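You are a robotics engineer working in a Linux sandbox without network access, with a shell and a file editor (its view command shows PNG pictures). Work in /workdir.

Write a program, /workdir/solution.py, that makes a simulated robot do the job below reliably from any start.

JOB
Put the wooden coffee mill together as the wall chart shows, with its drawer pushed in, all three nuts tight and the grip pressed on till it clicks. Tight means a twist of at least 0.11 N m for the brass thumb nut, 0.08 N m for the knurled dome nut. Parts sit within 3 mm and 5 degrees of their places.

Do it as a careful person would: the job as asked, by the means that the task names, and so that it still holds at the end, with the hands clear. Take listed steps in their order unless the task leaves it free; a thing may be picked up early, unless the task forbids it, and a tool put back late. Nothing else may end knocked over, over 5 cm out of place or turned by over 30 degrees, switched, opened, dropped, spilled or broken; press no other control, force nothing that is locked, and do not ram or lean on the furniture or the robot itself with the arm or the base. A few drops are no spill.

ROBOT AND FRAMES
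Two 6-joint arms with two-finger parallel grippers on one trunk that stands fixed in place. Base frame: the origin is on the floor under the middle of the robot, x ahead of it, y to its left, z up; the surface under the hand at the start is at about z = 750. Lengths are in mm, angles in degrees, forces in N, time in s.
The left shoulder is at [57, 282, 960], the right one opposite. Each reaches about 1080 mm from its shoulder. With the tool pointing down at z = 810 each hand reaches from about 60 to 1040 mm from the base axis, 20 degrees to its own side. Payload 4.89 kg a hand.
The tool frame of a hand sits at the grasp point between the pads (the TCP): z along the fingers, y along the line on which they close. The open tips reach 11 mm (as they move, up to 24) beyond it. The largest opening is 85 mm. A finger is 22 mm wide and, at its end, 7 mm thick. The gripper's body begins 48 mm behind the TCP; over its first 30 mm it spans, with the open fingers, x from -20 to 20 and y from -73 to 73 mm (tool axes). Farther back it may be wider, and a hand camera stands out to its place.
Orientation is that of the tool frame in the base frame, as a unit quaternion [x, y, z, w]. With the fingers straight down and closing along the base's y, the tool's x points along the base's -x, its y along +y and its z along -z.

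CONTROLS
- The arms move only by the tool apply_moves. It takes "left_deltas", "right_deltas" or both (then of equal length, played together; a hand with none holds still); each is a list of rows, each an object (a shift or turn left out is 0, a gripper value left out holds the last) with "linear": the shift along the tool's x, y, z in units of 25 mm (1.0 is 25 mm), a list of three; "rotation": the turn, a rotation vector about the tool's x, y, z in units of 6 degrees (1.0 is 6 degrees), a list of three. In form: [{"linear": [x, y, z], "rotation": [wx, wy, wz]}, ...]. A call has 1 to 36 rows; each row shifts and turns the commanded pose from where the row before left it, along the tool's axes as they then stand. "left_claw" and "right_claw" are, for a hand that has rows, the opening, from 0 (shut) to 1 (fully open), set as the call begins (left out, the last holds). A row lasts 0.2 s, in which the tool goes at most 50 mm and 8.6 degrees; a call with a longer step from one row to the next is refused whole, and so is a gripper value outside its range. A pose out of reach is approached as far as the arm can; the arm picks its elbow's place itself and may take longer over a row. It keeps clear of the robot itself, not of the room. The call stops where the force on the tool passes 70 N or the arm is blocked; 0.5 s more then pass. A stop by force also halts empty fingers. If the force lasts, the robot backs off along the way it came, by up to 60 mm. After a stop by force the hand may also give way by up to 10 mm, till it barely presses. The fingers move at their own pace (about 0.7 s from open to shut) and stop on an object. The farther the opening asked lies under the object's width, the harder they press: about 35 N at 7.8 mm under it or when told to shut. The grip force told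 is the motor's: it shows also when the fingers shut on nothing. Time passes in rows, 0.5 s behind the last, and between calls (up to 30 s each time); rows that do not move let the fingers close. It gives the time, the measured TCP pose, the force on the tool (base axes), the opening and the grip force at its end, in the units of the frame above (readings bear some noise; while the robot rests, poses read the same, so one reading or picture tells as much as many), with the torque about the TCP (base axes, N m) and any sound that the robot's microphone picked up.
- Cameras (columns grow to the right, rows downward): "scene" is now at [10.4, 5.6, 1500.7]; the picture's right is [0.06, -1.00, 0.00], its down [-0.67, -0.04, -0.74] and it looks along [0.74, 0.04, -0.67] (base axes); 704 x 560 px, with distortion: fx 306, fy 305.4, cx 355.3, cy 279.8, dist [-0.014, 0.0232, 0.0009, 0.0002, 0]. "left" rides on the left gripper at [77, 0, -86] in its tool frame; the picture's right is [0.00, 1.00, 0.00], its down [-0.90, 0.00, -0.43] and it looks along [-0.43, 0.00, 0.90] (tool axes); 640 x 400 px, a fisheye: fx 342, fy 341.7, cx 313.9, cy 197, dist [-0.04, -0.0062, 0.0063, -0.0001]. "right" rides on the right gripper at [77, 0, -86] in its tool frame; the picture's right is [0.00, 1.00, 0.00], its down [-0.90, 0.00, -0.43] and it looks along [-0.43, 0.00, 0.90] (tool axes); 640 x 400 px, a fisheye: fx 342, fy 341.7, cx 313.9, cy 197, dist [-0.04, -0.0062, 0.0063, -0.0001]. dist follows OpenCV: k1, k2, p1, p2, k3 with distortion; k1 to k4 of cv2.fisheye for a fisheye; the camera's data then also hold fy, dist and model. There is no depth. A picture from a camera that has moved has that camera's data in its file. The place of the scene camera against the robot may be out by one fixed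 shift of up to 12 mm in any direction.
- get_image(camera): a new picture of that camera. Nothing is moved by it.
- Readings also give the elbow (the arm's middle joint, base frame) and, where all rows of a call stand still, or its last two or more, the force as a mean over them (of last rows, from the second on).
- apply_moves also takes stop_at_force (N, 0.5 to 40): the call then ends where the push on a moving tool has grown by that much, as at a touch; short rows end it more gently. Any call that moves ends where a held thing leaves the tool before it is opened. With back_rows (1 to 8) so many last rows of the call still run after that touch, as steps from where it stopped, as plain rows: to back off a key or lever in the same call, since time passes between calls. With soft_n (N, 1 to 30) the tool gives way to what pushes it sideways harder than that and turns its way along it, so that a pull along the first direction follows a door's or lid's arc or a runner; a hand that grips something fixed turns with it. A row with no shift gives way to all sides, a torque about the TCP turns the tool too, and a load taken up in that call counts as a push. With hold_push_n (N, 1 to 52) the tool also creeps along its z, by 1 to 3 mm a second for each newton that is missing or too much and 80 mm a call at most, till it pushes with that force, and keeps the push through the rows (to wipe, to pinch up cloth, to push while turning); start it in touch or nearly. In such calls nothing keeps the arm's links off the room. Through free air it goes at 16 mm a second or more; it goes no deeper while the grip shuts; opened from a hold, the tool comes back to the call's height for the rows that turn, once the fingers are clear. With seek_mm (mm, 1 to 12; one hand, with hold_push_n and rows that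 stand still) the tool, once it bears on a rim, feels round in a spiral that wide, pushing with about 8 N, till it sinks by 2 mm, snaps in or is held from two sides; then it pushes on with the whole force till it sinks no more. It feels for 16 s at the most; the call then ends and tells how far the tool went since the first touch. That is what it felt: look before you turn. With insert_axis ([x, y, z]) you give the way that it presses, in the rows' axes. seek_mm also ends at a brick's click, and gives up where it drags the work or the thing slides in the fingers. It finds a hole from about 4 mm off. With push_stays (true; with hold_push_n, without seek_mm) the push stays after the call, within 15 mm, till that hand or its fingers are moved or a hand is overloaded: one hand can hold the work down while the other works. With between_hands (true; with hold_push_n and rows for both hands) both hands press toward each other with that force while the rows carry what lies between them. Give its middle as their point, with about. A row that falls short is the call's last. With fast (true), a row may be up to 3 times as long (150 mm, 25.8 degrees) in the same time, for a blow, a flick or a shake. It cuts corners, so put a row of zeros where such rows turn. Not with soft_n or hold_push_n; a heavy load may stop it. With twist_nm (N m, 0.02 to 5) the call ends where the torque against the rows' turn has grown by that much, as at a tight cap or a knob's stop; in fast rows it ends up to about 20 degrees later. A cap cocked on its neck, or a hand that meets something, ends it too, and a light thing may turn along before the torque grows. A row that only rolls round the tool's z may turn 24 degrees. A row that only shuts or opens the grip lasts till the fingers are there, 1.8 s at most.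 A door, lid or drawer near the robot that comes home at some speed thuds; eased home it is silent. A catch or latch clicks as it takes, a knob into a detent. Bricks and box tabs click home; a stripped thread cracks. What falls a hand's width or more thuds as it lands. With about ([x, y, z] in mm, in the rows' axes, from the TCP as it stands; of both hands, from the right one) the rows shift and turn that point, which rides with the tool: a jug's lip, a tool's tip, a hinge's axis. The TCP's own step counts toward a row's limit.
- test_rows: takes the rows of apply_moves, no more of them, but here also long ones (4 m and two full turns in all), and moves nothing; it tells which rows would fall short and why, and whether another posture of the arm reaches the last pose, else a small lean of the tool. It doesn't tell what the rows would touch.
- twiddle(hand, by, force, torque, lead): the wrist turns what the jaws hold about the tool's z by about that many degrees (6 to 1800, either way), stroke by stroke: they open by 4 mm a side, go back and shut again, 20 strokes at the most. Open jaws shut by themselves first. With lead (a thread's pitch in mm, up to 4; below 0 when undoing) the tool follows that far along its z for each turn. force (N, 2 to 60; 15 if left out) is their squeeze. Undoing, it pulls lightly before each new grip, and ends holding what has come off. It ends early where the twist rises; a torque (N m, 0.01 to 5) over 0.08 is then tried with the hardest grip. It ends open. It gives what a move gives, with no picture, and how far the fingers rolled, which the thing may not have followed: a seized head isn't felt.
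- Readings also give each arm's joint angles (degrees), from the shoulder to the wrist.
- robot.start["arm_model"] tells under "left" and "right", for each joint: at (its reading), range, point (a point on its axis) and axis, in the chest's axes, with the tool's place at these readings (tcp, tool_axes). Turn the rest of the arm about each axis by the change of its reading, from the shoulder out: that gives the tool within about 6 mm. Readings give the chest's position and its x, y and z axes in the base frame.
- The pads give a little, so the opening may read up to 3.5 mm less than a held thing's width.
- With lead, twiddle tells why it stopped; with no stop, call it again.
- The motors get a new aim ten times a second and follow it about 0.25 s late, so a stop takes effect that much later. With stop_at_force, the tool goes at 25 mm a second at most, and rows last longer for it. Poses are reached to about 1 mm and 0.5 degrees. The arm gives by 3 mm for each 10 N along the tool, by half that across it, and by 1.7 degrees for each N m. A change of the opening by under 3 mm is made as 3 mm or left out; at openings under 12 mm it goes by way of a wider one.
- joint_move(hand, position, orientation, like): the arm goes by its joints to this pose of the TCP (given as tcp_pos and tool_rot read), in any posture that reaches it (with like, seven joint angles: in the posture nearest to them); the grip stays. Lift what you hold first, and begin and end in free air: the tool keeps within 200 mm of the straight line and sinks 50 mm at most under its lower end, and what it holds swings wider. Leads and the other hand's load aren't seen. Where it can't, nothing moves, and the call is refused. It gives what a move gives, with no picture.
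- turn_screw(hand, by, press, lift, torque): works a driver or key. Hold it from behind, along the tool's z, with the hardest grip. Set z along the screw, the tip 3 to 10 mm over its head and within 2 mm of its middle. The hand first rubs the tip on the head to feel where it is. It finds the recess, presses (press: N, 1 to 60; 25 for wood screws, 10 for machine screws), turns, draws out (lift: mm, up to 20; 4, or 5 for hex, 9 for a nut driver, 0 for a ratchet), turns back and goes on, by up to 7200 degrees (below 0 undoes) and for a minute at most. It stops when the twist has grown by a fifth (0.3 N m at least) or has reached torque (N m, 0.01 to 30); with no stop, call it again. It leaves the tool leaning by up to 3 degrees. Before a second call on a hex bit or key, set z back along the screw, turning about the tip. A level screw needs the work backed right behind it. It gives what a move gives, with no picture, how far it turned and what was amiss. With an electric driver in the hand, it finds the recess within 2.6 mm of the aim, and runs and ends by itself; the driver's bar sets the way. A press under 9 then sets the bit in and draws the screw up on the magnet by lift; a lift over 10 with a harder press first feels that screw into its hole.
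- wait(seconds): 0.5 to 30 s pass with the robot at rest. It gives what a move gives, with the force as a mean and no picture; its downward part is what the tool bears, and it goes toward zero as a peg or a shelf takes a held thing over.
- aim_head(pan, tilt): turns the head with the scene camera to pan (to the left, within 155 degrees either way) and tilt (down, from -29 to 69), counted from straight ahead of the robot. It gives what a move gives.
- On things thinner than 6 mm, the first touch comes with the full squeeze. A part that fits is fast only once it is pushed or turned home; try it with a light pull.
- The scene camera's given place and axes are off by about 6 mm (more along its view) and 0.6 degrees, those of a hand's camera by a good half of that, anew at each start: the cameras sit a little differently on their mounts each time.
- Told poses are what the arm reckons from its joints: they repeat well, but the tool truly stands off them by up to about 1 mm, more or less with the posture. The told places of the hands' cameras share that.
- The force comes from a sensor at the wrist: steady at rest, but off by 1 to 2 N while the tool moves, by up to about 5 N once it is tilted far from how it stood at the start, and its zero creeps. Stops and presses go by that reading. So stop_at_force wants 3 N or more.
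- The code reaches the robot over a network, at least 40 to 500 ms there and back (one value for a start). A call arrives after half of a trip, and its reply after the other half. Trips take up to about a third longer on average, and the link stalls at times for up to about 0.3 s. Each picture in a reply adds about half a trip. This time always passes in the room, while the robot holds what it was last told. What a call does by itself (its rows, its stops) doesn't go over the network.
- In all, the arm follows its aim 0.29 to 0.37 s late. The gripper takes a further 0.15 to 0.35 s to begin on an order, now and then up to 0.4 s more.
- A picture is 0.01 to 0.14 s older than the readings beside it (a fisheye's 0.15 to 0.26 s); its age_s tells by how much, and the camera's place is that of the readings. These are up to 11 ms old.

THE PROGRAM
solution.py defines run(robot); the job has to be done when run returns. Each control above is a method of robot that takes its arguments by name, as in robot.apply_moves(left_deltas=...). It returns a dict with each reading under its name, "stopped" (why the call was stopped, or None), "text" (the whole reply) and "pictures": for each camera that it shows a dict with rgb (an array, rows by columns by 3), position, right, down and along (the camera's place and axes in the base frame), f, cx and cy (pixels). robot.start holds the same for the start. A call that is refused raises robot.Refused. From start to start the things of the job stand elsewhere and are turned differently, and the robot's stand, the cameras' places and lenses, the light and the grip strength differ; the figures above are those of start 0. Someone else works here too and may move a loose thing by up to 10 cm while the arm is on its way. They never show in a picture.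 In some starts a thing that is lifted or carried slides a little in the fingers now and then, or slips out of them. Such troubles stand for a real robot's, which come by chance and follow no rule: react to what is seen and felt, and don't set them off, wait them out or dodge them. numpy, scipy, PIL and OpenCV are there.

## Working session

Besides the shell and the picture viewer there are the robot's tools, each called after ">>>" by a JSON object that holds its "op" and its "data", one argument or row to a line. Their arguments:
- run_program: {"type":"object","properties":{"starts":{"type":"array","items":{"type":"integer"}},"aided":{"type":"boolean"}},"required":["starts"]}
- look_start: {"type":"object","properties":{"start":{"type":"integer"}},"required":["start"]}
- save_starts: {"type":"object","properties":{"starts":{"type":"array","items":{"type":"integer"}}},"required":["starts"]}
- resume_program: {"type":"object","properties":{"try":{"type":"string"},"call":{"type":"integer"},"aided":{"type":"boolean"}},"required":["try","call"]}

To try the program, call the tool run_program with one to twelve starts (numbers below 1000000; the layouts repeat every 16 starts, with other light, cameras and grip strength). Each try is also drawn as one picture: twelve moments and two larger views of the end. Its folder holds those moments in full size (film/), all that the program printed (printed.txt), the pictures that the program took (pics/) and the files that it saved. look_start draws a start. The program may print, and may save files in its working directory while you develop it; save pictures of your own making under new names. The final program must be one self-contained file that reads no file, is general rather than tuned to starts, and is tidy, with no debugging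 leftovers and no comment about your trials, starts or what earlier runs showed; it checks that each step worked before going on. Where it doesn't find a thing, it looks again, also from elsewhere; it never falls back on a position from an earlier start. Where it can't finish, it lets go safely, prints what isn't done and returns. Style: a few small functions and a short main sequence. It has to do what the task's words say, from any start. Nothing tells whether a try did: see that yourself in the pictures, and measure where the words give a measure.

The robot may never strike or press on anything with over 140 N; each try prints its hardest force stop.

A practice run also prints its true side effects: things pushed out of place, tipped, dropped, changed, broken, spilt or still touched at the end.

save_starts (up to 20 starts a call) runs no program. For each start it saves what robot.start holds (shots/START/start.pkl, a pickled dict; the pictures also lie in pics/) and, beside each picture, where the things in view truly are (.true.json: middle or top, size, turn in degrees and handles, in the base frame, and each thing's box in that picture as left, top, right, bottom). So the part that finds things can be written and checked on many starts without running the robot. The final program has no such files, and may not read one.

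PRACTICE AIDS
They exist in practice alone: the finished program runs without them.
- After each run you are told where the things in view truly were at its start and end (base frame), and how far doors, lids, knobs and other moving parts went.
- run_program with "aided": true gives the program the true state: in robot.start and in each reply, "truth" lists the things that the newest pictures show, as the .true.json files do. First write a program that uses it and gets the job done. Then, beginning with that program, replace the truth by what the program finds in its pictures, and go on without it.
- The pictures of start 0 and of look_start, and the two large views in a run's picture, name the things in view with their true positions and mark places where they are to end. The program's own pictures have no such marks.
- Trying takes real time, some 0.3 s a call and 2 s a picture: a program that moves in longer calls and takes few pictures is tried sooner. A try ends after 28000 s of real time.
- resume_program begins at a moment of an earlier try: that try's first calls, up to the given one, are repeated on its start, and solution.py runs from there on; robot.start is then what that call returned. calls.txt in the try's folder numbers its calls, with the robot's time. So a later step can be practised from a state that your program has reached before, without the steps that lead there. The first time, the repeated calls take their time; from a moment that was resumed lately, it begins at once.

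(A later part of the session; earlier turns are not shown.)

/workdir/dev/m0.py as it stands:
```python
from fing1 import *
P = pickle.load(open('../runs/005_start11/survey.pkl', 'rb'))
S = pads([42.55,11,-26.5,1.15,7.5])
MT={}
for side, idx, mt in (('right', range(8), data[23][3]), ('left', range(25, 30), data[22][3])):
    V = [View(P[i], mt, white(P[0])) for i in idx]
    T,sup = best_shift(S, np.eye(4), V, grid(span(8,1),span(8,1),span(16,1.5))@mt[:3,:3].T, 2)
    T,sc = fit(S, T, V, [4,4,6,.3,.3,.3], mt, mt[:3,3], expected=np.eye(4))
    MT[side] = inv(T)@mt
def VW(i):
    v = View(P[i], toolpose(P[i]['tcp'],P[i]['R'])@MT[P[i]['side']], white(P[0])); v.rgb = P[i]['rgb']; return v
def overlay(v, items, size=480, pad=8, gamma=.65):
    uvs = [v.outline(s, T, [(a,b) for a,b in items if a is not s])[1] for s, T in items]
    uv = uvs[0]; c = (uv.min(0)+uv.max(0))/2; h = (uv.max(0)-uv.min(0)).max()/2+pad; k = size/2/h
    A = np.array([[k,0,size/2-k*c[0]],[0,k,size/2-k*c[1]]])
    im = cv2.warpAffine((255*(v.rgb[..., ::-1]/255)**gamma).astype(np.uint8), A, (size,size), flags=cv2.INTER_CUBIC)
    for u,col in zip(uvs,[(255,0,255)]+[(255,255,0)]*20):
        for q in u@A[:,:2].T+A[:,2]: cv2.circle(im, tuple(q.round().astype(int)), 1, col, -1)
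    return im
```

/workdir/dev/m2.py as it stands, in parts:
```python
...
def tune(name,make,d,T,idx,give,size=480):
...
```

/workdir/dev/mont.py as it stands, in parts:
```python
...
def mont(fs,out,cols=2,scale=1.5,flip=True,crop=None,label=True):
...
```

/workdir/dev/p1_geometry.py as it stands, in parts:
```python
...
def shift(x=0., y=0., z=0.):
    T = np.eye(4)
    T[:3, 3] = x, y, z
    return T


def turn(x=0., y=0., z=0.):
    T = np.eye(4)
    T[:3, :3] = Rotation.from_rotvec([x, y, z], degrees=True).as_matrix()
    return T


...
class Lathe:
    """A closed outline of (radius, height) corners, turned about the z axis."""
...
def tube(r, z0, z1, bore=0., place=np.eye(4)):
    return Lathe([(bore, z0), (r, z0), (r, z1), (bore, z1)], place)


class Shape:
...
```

View /workdir/pics/a.png

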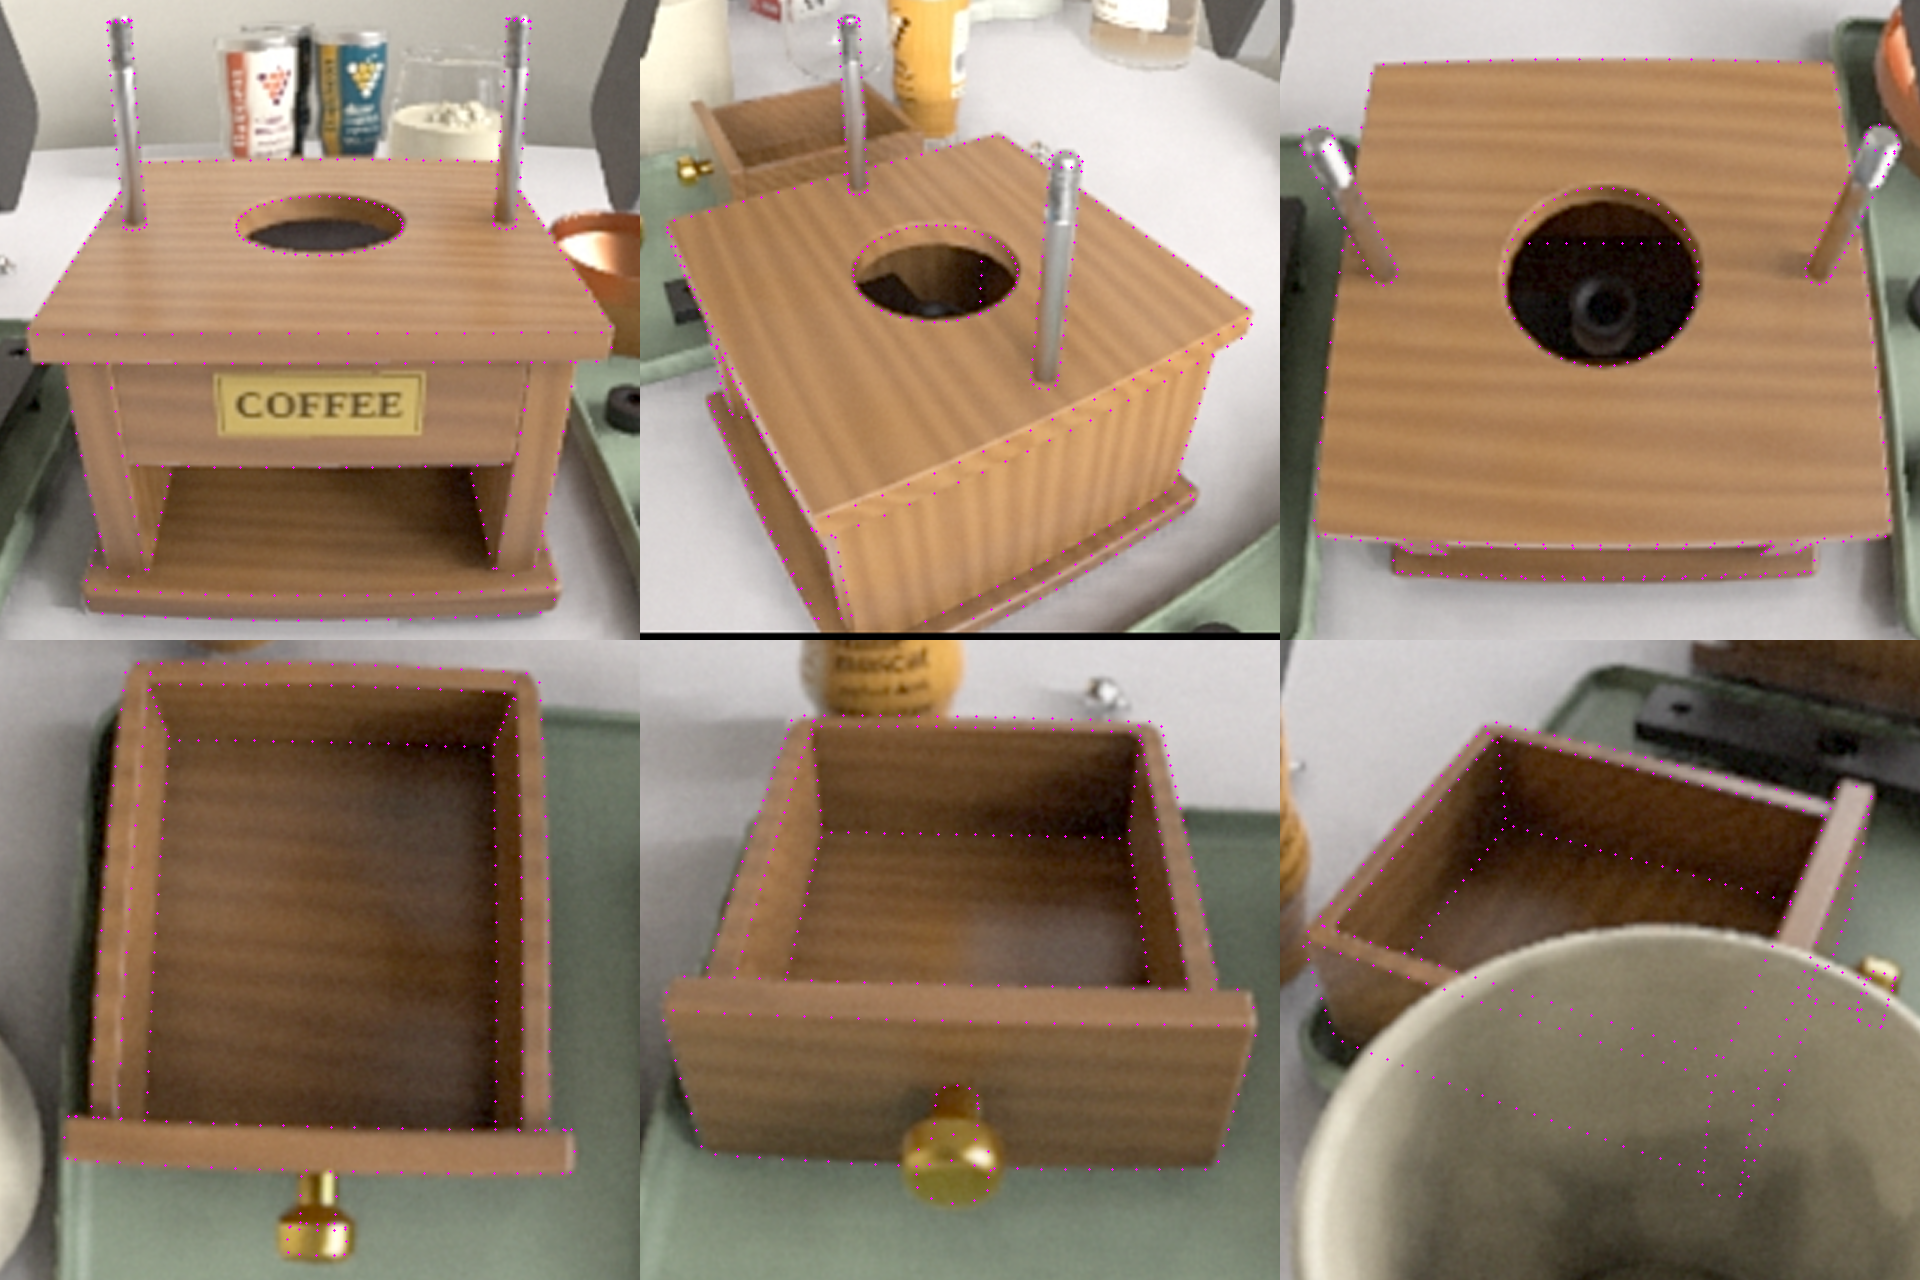

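```bash
cd /workdir/dev; cat > m3.py <<'E'
from m2 import *
G=[4,4,0,0,0,0]
ims=[]
def ring(r,rt,zf,rs,ri,zi,rb): return Shape(Lathe([(rb,0),(rs,0),(rs,zf),(r,zf),(r,20),(rt,21),(ri,21),(rb,zi)]))
ims+=tune('ring',ring,dict(r=27,rt=26,zf=12,rs=21,ri=15,zi=13,rb=11),shift(799,-211,754),(13,14,11),G,380)[:2]
def hopper(r,ri,zb,rs,zs,rh,zh,rf): return Shape(Lathe([(28,0),(rs,0),(rs,zs),(r,zb),(r,38),(ri,38),(ri,zb+1),(rf,zh),(rh,zh),(rh,zh-2),(28,zh-2)]))
ims+=tune('hopper',hopper,dict(r=40,ri=38.5,zb=27,rs=31,zs=12,rh=16,zh=12,rf=23),shift(787,-113,754),(15,16,18,14),G,380)[:3]
def crank(r,h,rb,w,hb,r2,d,rp,hp): return Shape(tube(r,0,h,rb), Box([8,-w,0],[d-6,w,hb]), tube(r2,0,h,place=shift(d)), tube(rp,h,hp,place=shift(d)))
ims+=tune('crank',crank,dict(r=10,h=9,rb=4.3,w=6,hb=8,r2=9,d=68,rp=3.5,hp=23),shift(714,-89.5,754)@turn(z=-90),(17,18,20),[4,4,0,0,0,3],380)[:2]
def bridge(l,w,z0,r,rc): return Shape(Box([-l,-w,z0],[l,w,8],[(0,0,rc),(49,0,r),(-49,0,r)]))
ims+=tune('bridge',bridge,dict(l=60,w=11,z0=0,r=3.7,rc=6.5),shift(689,134,761)@turn(z=-2),(33,34,30),[4,4,0,0,0,3],380)[:2]
def wheel(r,rb,h): return Shape(tube(r,0,h,rb))
ims+=tune('wheel',wheel,dict(r=14.7,rb=4.3,h=9),shift(655,-91,754),(19,20),G,380)[:1]
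ims+=tune('spacer',wheel,dict(r=8,rb=4.3,h=12),shift(630,-221,754),(21,22),G,380)[:1]
def dome(r,h,r1,r2,r3): return Shape(Lathe([(0,0),(r,0),(r,h),(r1,16),(r2,18.5),(r3,20),(0,20)]))
ims+=tune('dome',dome,dict(r=10.7,h=12,r1=9,r2=6.5,r3=3),shift(652,-155,754),(19,20),G,380)
def nut(r,rb,r0,z0): return Shape(Lathe([(rb,0),(r0,0),(r0,z0),(r,z0),(r,14),(rb,14)]))
ims+=tune('nut',nut,dict(r=10.3,rb=3.2,r0=7,z0=3),shift(621,206,754),(35,36),G,380)
def grip(r0,z0,r,z1,z2,r3,r4): return Shape(Lathe([(4,0),(r0,0),(r0,z0),(r,z1),(r,z2),(r3,30.5),(r4,33),(0,33),(0,14),(4,14)]))
ims+=tune('grip',grip,dict(r0=9,z0=11,r=13.5,z1=17,z2=27,r3=11,r4=6),shift(547,-85,763.5)@turn(z=-107)@turn(y=90)@shift(z=-16.5),(23,24),[4,4,0,0,0,5],380)
def spindle(rc,z0,z1,r1,r,zs,r2,h): return Shape(Lathe([(0,0),(4,0),(4,z0),(rc,z0),(rc,z0+2),(r1,z1),(r,z1),(r,zs),(r2,zs+1),(r2,h),(0,h)]))
ims+=tune('spindle',spindle,dict(rc=16,z0=11,z1=35,r1=7.5,r=6,zs=78,r2=4,h=118),shift(727,-215,754),(9,10,12),[4,4,0,2,2,0],380)[1:]
mont(ims,'../pics/a.png',5,1)
E
time python3 m3.py
```

```text
ring {'r': 27, 'rt': 26.75, 'zf': 12.25, 'rs': 17.5, 'ri': 15, 'zi': 14, 'rb': 10.75} [ 799.04 -210.73  754.  ] [0. 0. 0.] 0.6973232188585393
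hopper {'r': 39.5, 'ri': 37.5, 'zb': 26.5, 'rs': 30, 'zs': 13.25, 'rh': 16.5, 'zh': 12.75, 'rf': 23.75} [ 787.   -112.91  754.  ] [0. 0. 0.] 0.6607495193855152
crank {'r': 10.0, 'h': 8.5, 'rb': 3.8, 'w': 5.5, 'hb': 8.25, 'r2': 8.75, 'd': 68, 'rp': 3.5, 'hp': 21.5} [714.33 -89.1  754.  ] [ -0.  -0. -90.] 0.6938377501604209
bridge {'l': 59, 'w': 11, 'z0': -1, 'r': 3.2, 'rc': 6.0} [688.88 133.43 761.  ] [ 0.    0.   -1.15] 0.645282345065365
wheel {'r': 14.7, 'rb': 4.05, 'h': 8.5} [655.32 -90.76 754.  ] [0. 0. 0.] 0.7644484920789467
spacer {'r': 8, 'rb': 4.3, 'h': 12} [ 630.04 -221.24  754.  ] [0. 0. 0.] 0.815614934146024
dome {'r': 10.7, 'h': 12.5, 'r1': 9, 'r2': 7.5, 'r3': 0} [ 652.9  -154.43  754.  ] [0. 0. 0.] 0.5688856341664514
nut {'r': 10.3, 'rb': 2.95, 'r0': 7, 'z0': 5.25} [620.87 205.63 754.  ] [0. 0. 0.] 0.7571415585481631
grip {'r0': 9, 'z0': 10, 'r': 13.25, 'z1': 17.25, 'z2': 26.75, 'r3': 9.75, 'r4': 5.0} [551.88 -69.37 763.5 ] [ 82.19  59.92 -82.19] 0.5669066585846169
spindle {'rc': 15.75, 'z0': 13.25, 'z1': 37.0, 'r1': 7.75, 'r': 6, 'zs': 79, 'r2': 3.75, 'h': 117.25} [ 727.48 -214.27  754.  ] [ 0.47 -0.38 -0.  ] 0.7050451390226645
real	0m14.650s
user	0m14.243s
sys	0m0.527s
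```

View /workdir/pics/a.png

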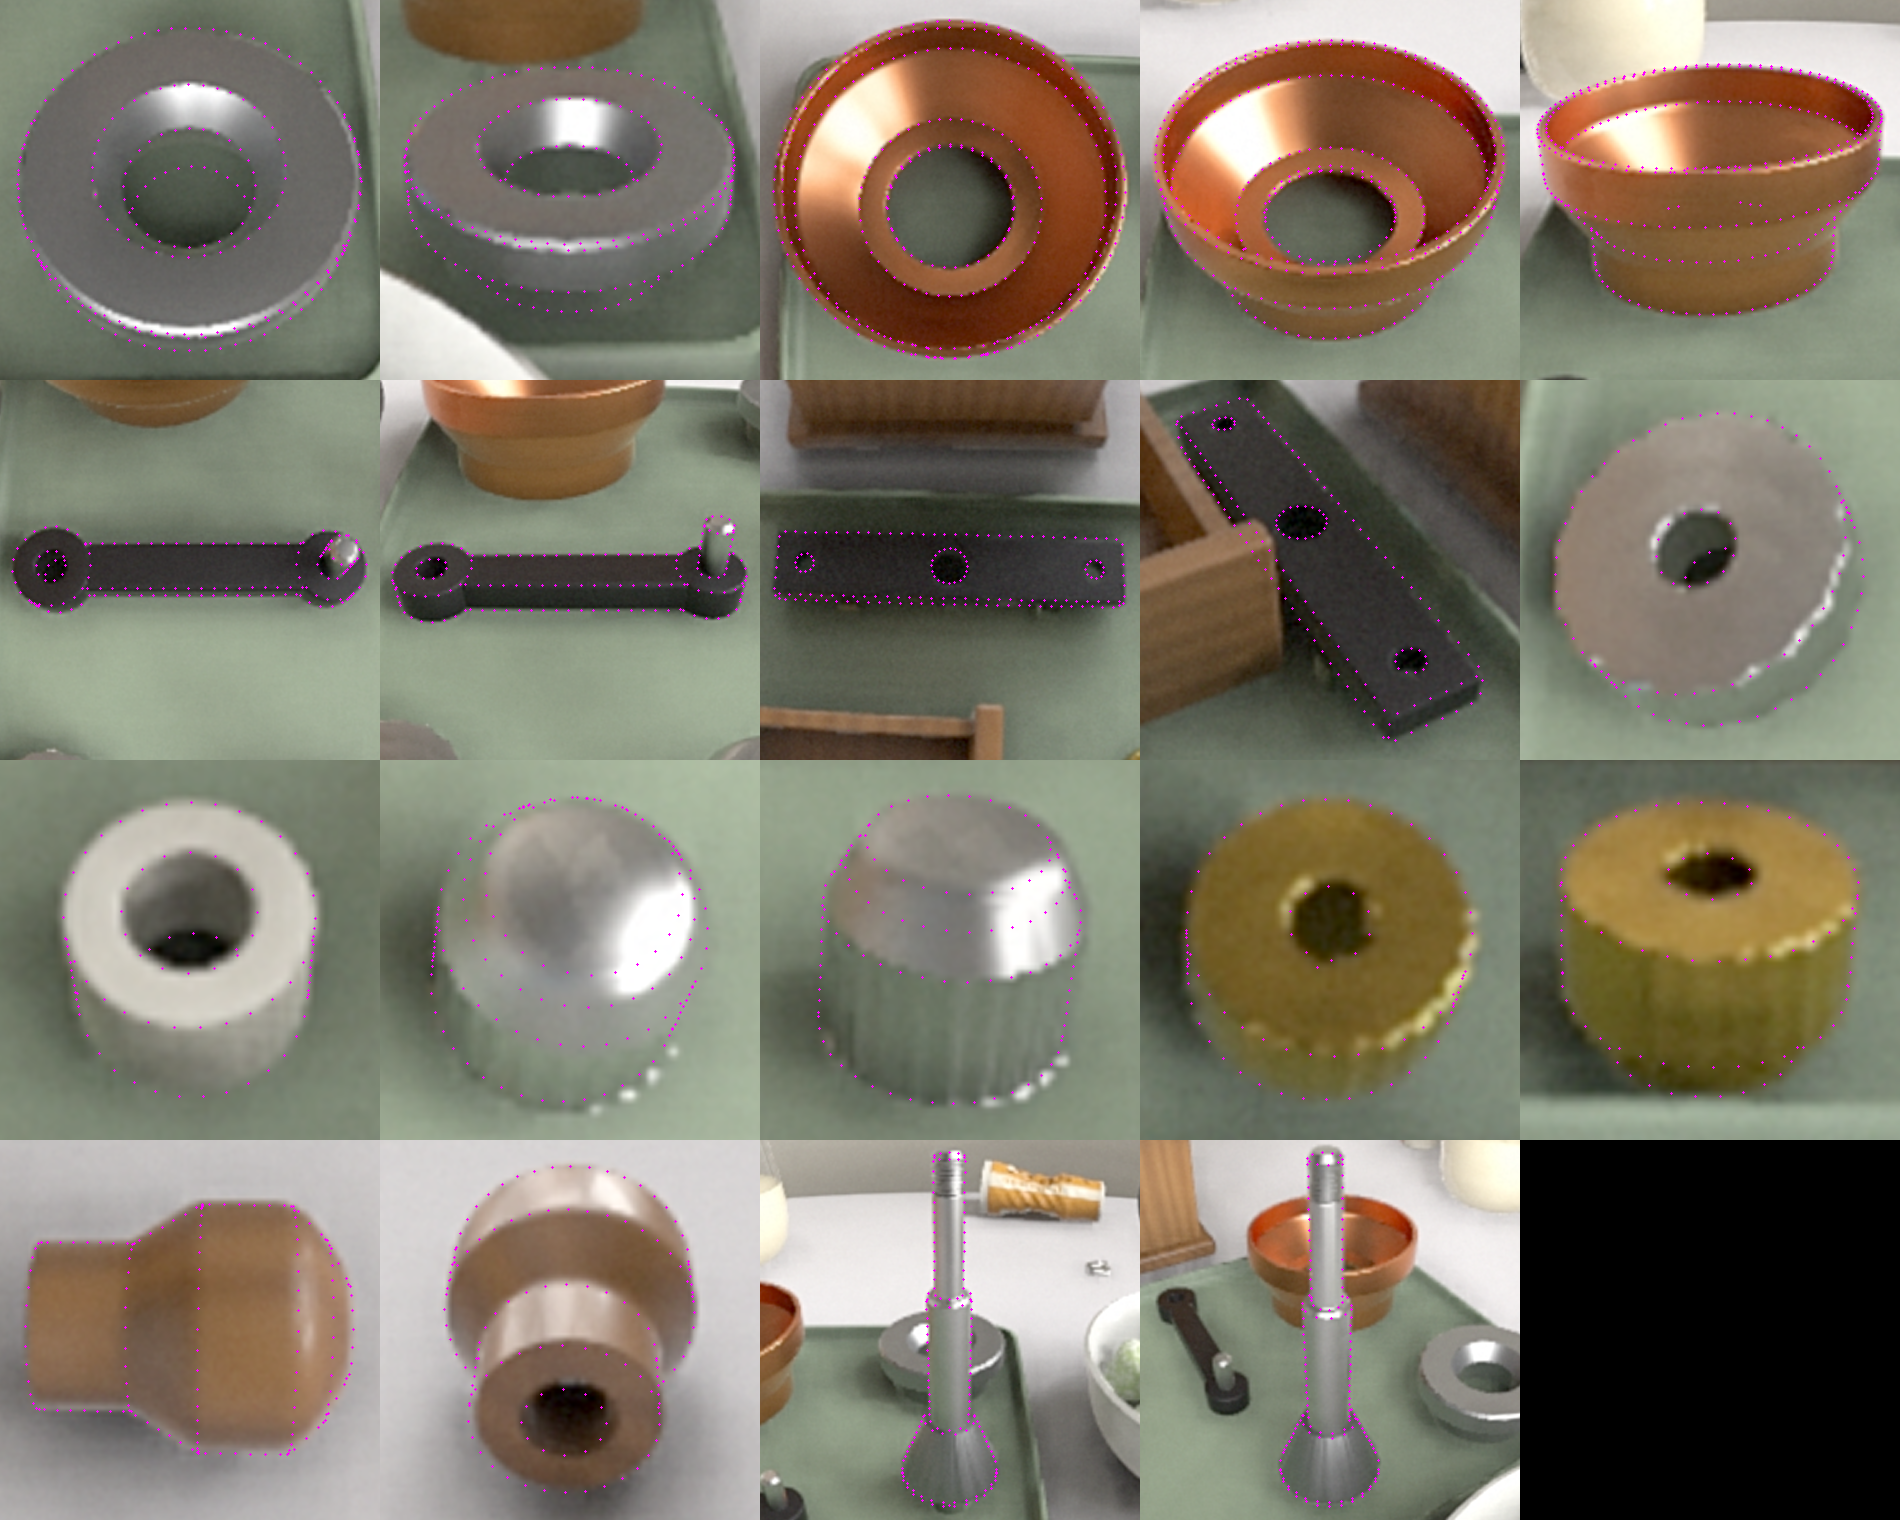

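View /workdir/runs/006_start11/film.png

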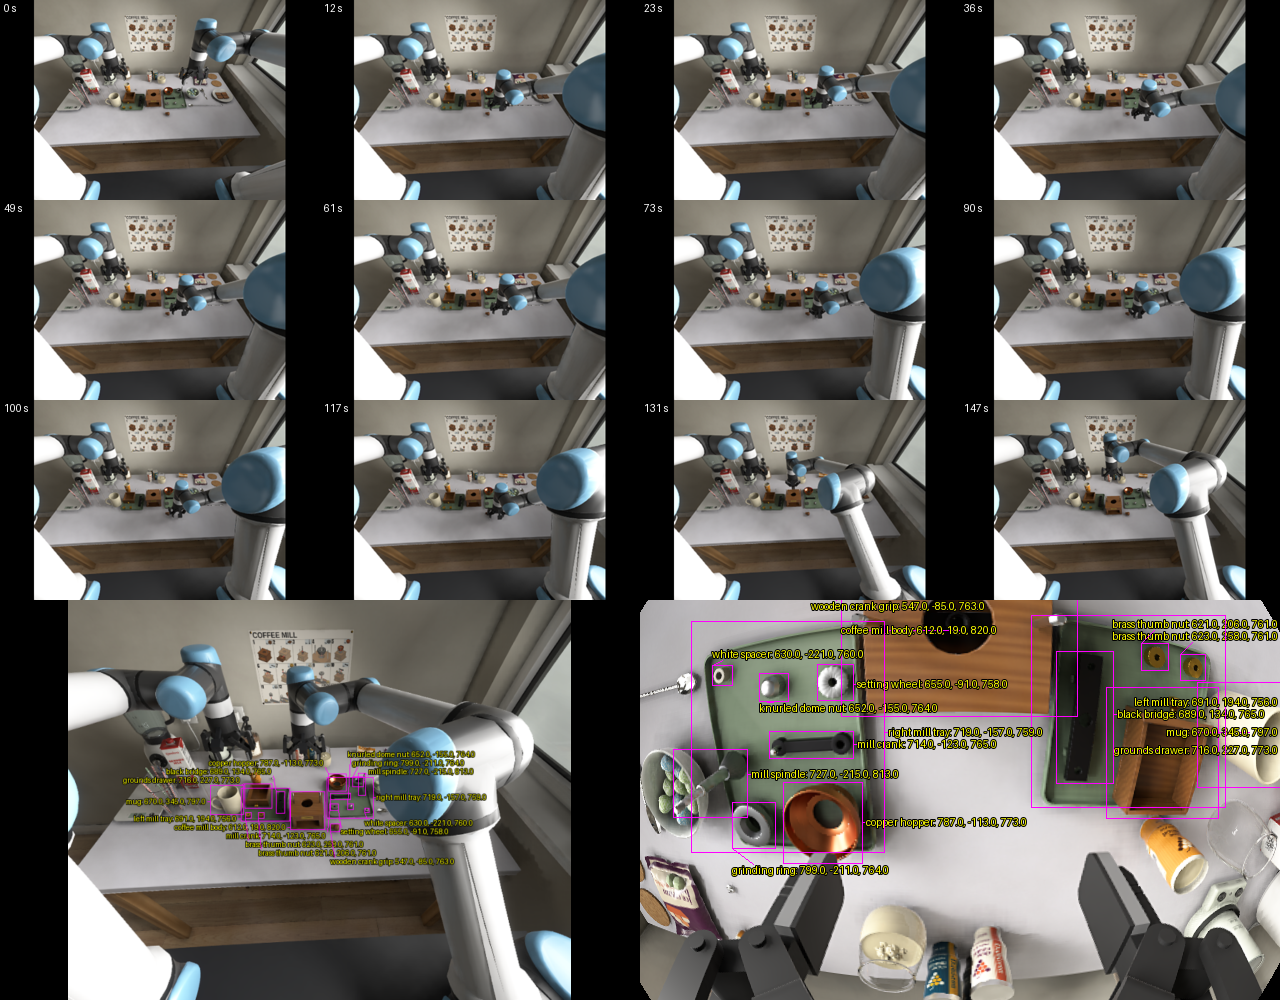

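```bash
cd /workdir; ls; ls dev; cat dev/p1_geometry.py; cat dev/p2_vision.py
```

```text
dev
lay.py
pics
runs
shots
solution.py
start0
base.py
cal0.py
cal1.py
e1.py
e2.py
e3.py
e4.py
fing0.py
fing1.py
fing2.py
geo0.py
m0.py
m1.py
m2.py
m3.py
meas.py
mont.py
mount11.pkl
p1_geometry.py
p2_vision.py
import cv2
import numpy as np
from scipy.spatial.transform import Rotation

# ---------------------------------------------------------------- poses (4 x 4, mm and degrees)

X, Y, Z = np.eye(3)


def shift(x=0., y=0., z=0.):
    T = np.eye(4)
    T[:3, 3] = x, y, z
    return T


def turn(x=0., y=0., z=0.):
    T = np.eye(4)
    T[:3, :3] = Rotation.from_rotvec([x, y, z], degrees=True).as_matrix()
    return T


def carry(T, points):
    return np.asarray(points, float) @ T[:3, :3].T + T[:3, 3]


def rotvec(T):
    return Rotation.from_matrix(T[:3, :3]).as_rotvec(degrees=True)


def heading(v):
    return np.degrees(np.arctan2(v[1], v[0]))


def lean(T):
    return np.degrees(np.arccos(np.clip(T[2, 2], -1, 1)))


def wrap(angle, period=360):
    return (angle + period / 2) % period - period / 2


def unit(v):
    return v / (np.linalg.norm(v, axis=-1, keepdims=True) + 1e-9)


inv, norm = np.linalg.inv, np.linalg.norm

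# ---------------------------------------------------------------- solids


def line(a, b, step):
    """Points on a straight edge, each with its direction."""
    a, b = np.asarray(a, float), np.asarray(b, float)
    n = max(1, int(norm(b - a) / step))
    return np.hstack([a + np.outer((np.arange(n) + .5) / n, b - a), np.tile(unit(b - a), (n, 1))])


def circle(x, y, z, r, step):
    a = np.linspace(0, 2 * np.pi, max(10, int(2 * np.pi * r / step)), endpoint=False)
    c, s = np.cos(a), np.sin(a)
    return np.column_stack([x + r * c, y + r * s, z + 0 * a, -s, c, 0 * a])


class Box:
    """A block between two corners, with upright bores (x, y, radius)."""

    def __init__(self, lo, hi, bores=(), place=np.eye(4)):
        self.lo, self.hi, self.bores, self.place = np.minimum(lo, hi), np.maximum(lo, hi), bores, place
        self.hull = carry(place, [[x, y, z] for x in (lo[0], hi[0]) for y in (lo[1], hi[1]) for z in (lo[2], hi[2])])
        self.back = inv(place)

    def holds(self, P):
        inside = ((P > self.lo + .1) & (P < self.hi - .1)).all(-1)
        for x, y, r in self.bores:
            inside &= np.hypot(P[..., 0] - x, P[..., 1] - y) > r + .1
        return inside

    def edges(self, eye, step):
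        corners = carry(self.back, self.hull)
        found = [line(corners[i], corners[i + d], step) for d in (1, 2, 4) for i in range(8) if not i & d]
        return np.vstack(found + [circle(x, y, self.hi[2], r, step / 2) for x, y, r in self.bores])


class Lathe:
    """A closed outline of (radius, height) corners, turned about the z axis."""

    def __init__(self, outline, place=np.eye(4)):
        self.outline, self.place, self.back = np.array(outline, float), place, inv(place)
        self.hull = carry(place, np.vstack([circle(0, 0, z, r, r / 4)[:, :3] for r, z in outline if r]))
        self.low = self.outline[:, 1].min() - 1
        cells = np.round((self.outline - [0, self.low]) * 10).astype(np.int32)
        section = cv2.fillPoly(np.zeros(cells.max(0)[::-1] + 10, np.uint8), [cells], 1)
        self.section = cv2.erode(section, np.ones((5, 5), np.uint8)).astype(bool)

    def holds(self, P):
        rows, columns = self.section.shape
        return self.section[np.clip((P[..., 2] - self.low) * 10 + .5, 0, rows - 1).astype(int),
                            np.minimum(np.hypot(P[..., 0], P[..., 1]) * 10 + .5, columns - 1).astype(int)]

    def edges(self, eye, step):
        found = [circle(0, 0, z, r, step) for r, z in self.outline if r]
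        for (r0, z0), (r1, z1) in zip(self.outline, self.outline[1:]):
            if z1 > z0 + 1 and r0 and r1:
                graze = (r0 + (r1 - r0) / (z1 - z0) * (eye[2] - z0)) / (np.hypot(eye[0], eye[1]) + 1e-9)
                for a in np.arctan2(eye[1], eye[0]) + np.arccos(np.clip(graze, -1, 1)) * np.array([-1, 1]):
                    c, s = np.cos(a), np.sin(a)
                    found += [line([r0 * c, r0 * s, z0], [r1 * c, r1 * s, z1], step * .7)] * int(abs(graze) < 1)
        return np.vstack(found)


def tube(r, z0, z1, bore=0., place=np.eye(4)):
    return Lathe([(bore, z0), (r, z0), (r, z1), (bore, z1)], place)


class Shape:
    def __init__(self, *pieces):
        self.pieces = pieces
        self.hull = np.vstack([p.hull for p in pieces])
        self.middle = (self.hull.min(0) + self.hull.max(0)) / 2
        self.radius = norm(self.hull - self.middle, axis=1).max()

    def hides(self, points, eye):
        """Which of the points cannot be seen from the eye (both in the shape's frame)."""
        way = unit(eye - points)
        near = ((self.middle - points) * way).sum(1)
        chord = self.radius ** 2 + near ** 2 - ((self.middle - points) ** 2).sum(1)
        maybe = (chord > 0) & (near + self.radius > 0)
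        start = np.maximum(near[maybe] - np.sqrt(chord[maybe]), 0)
        end = np.minimum(near[maybe] + np.sqrt(chord[maybe]), norm(eye - points[maybe], axis=1))
        t = start[:, None] + np.outer(end - start, np.linspace(0, 1, 20 + int(self.radius * .6)) ** 1.6)
        probes = points[maybe, None] + t[..., None] * way[maybe, None]
        hidden = np.zeros(len(points), bool)
        hidden[maybe] = np.any([p.holds(carry(p.back, probes)).any(1) for p in self.pieces], 0)
        return hidden

    def edges(self, T, eye, others=(), step=None):
        """The edge points (own frame) and their directions that show from the eye, past other (shape, pose)s."""
        own_eye, found = carry(inv(T), eye), []
        for p in self.pieces:
            e = p.edges(carry(p.back, own_eye), step or 1.2 + self.radius / 25)
            found.append(np.hstack([carry(p.place, e[:, :3]), e[:, 3:] @ p.place[:3, :3].T]))
        e = np.vstack(found)
        for shape, pose in ((self, T), *others):
            e = e[~shape.hides(carry(inv(pose) @ T, e[:, :3]), carry(inv(pose), eye))]
        return e[:, :3], e[:, 3:]

# ---------------------------------------------------------------- pictures


class View:
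    """A hand camera's picture, with the camera's pose and what stands in its way."""

    def __init__(self, picture, pose, white, blockers=()):
        self.pose, self.eye, self.blockers = pose, pose[:3, 3], list(blockers)
        self.focal, self.centre = np.array([picture['f'], picture['fy']]), np.array([picture['cx'], picture['cy']])
        self.dist = np.r_[picture['dist'][::-1], 1]
        self.colour = cv2.GaussianBlur(picture['rgb'].astype(np.float32), (0, 0), .8) / white.astype(np.float32)
        self.tone = np.sqrt(self.colour + .04)
        self.size = np.array(self.colour.shape[1::-1])
        gx, gy = (cv2.Sobel(self.tone, -1, *d, scale=1 / 8) for d in ((1, 0), (0, 1)))
        self.noise = max(np.percentile(np.hypot(norm(gx, axis=2), norm(gy, axis=2)), 25), .0015)
        across = [norm(gx * np.cos(a) + gy * np.sin(a), axis=2) for a in np.arange(12) * np.pi / 12]
        self.edginess = [self.strength(across[k] - 1.2 * across[k - 6]).astype(np.float32) for k in range(12)]
        self.spread = {}

    def strength(self, gradient):
        return np.clip((gradient - self.noise) / (.012 + 2 * self.noise), 0, 1)

    def project(self, points):
        q = (points - self.eye) @ self.pose[:3, :3]
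        r = np.hypot(q[..., 0], q[..., 1]) + 1e-9
        angle = np.arctan2(r, q[..., 2])
        return self.centre + self.focal * q[..., :2] * (angle * np.polyval(self.dist, angle ** 2) / r)[..., None]

    def shows(self, uv, margin=4):
        return (uv > margin).all(-1) & (uv < self.size - margin).all(-1) & (norm(uv - self.centre, axis=-1) < 335)

    def read(self, image, uv):
        flat = uv.reshape(len(uv), -1, 2).astype(np.float32)
        return cv2.remap(image, flat, None, cv2.INTER_LINEAR, borderMode=cv2.BORDER_REPLICATE).reshape(*uv.shape[:-1], -1)

    def outline(self, shape, T, others=(), step=None):
        """Edge points of a shape that should show: own coordinates, pixels and normals in the picture."""
        points, ways = shape.edges(T, self.eye, (*self.blockers, *others), step)
        uv = self.project(carry(T, points))
        normals = unit(self.project(carry(T, points + .1 * ways)) - uv)[:, ::-1] * [1, -1]
        keep = self.shows(uv)
        return points[keep], uv[keep], normals[keep]

    def support(self, uv, normals, slack):
        """Mean edge strength under outlines (..., n, 2), each point allowed to be off by slack pixels."""
        if slack not in self.spread:
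            kernel = cv2.getStructuringElement(cv2.MORPH_ELLIPSE, (2 * slack + 1,) * 2)
            self.spread[slack] = np.stack([cv2.GaussianBlur(cv2.dilate(e, kernel), (0, 0), .3 + slack / 2)
                                           for e in self.edginess])
        way = np.round(np.arctan2(normals[..., 1], normals[..., 0]) * 12 / np.pi).astype(int) % 12
        u, v = np.moveaxis(np.clip(uv + .5, 0, self.size - 1).astype(int), -1, 0)
        return self.spread[slack][way, v, u].mean(-1)

    def snap(self, uv, normals, reach):
        """How far along its normal each point has to go to lie on an edge, and how clear that edge is."""
        offsets = np.arange(-reach - .75, reach + .8, .25)
        across = uv[:, None] + offsets[:, None] * normals[:, None]
        tone = sum(self.read(self.tone, across + k * normals[:, None, ::-1] * [1, -1]) for k in (-1, 0, 1)) / 3
        slope, offsets = norm(tone[:, 4:] - tone[:, :-4], axis=2), offsets[2:-2]
        peak = (slope[:, 1:-1] >= slope[:, :-2]) & (slope[:, 1:-1] >= slope[:, 2:])
        merit = peak * np.sqrt(slope[:, 1:-1]) * np.exp(-.7 * (offsets[1:-1] / reach) ** 2)
        rows, best = np.arange(len(uv)), merit.argmax(1)
        return offsets[best + 1], self.strength(slope[rows, best + 1]) * peak[rows, best]


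def nudge(T, q, frame):
    """The pose T after a shift q[:3] and a turn q[3:] in the given frame."""
    return frame @ shift(*q[:3]) @ turn(*q[3:]) @ inv(frame) @ T


def fit(shape, T, views, give, axes=np.eye(4), pivot=None, others=(), expected=None, reaches=(5, 3, 2, 1.5)):
    """Pulls a pose onto the edges in the views; returns it and the share of its edges that were seen.

    give: how far the pose may differ from the expected one, along and about the axes (0 holds it)."""
    expected, give = T if expected is None else expected, np.array(give, float)
    frame = axes.copy()
    frame[:3, 3] = carry(expected, shape.middle if pivot is None else pivot)
    off = inv(frame) @ T @ inv(expected) @ frame
    q, free = np.r_[off[:3, 3], rotvec(off)], np.flatnonzero(give)
    for reach in reaches:
        seen = [(view, *view.outline(shape, nudge(expected, q, frame), others)) for view in views]
        seen = [(view, points, uv, normals, *view.snap(uv, normals, reach)) for view, points, uv, normals in seen
                if len(points) > 5]
        if not seen:
            return T, 0.

        def misses(q):
            pose = nudge(expected, q, frame)
            return np.concatenate([((view.project(carry(pose, points)) - uv) * normals).sum(1) - gone
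                                   for view, points, uv, normals, gone, _ in seen])

        clear = np.concatenate([s[5] for s in seen])
        miss = misses(q)
        slopes = np.column_stack([(misses(q + .01 * np.eye(6)[k]) - miss) / .01 * give[k] for k in free])
        step = np.zeros(len(free))
        for scale in (1, .5, .3, .3, .3):
            weight = clear / (1 + ((miss + slopes @ step) / (scale * reach)) ** 2) ** 2 * 150 * len(seen) / len(clear)
            step = -np.linalg.solve(slopes.T * weight @ slopes + np.eye(len(free)),
                                    slopes.T * weight @ miss + q[free] / give[free])
        q[free] += step * give[free]
    return nudge(expected, q, frame), float(np.mean(clear * np.exp(-((miss + slopes @ step) / 1.2) ** 2)))


def grid(*axes):
    return np.stack(np.meshgrid(*axes, indexing='ij'), -1).reshape(-1, len(axes))


def span(half, step):
    return np.arange(-int(half / step), int(half / step) + 1) * step


def best_shift(shape, T, views, shifts, slack, others=()):
    """The best supported among shifted copies of a pose, and its support."""
    total, count = np.zeros(len(shifts)), 0
    for view in views:
        points, _, normals = view.outline(shape, T, others, 1.5 + shape.radius / 12)
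        if len(points) > 5:
            total += view.support(view.project(carry(T, points) + shifts[:, None]), normals, slack) * len(points)
            count += len(points)
    return shift(*shifts[total.argmax()]) @ T, total.max() / max(count, 1)
```

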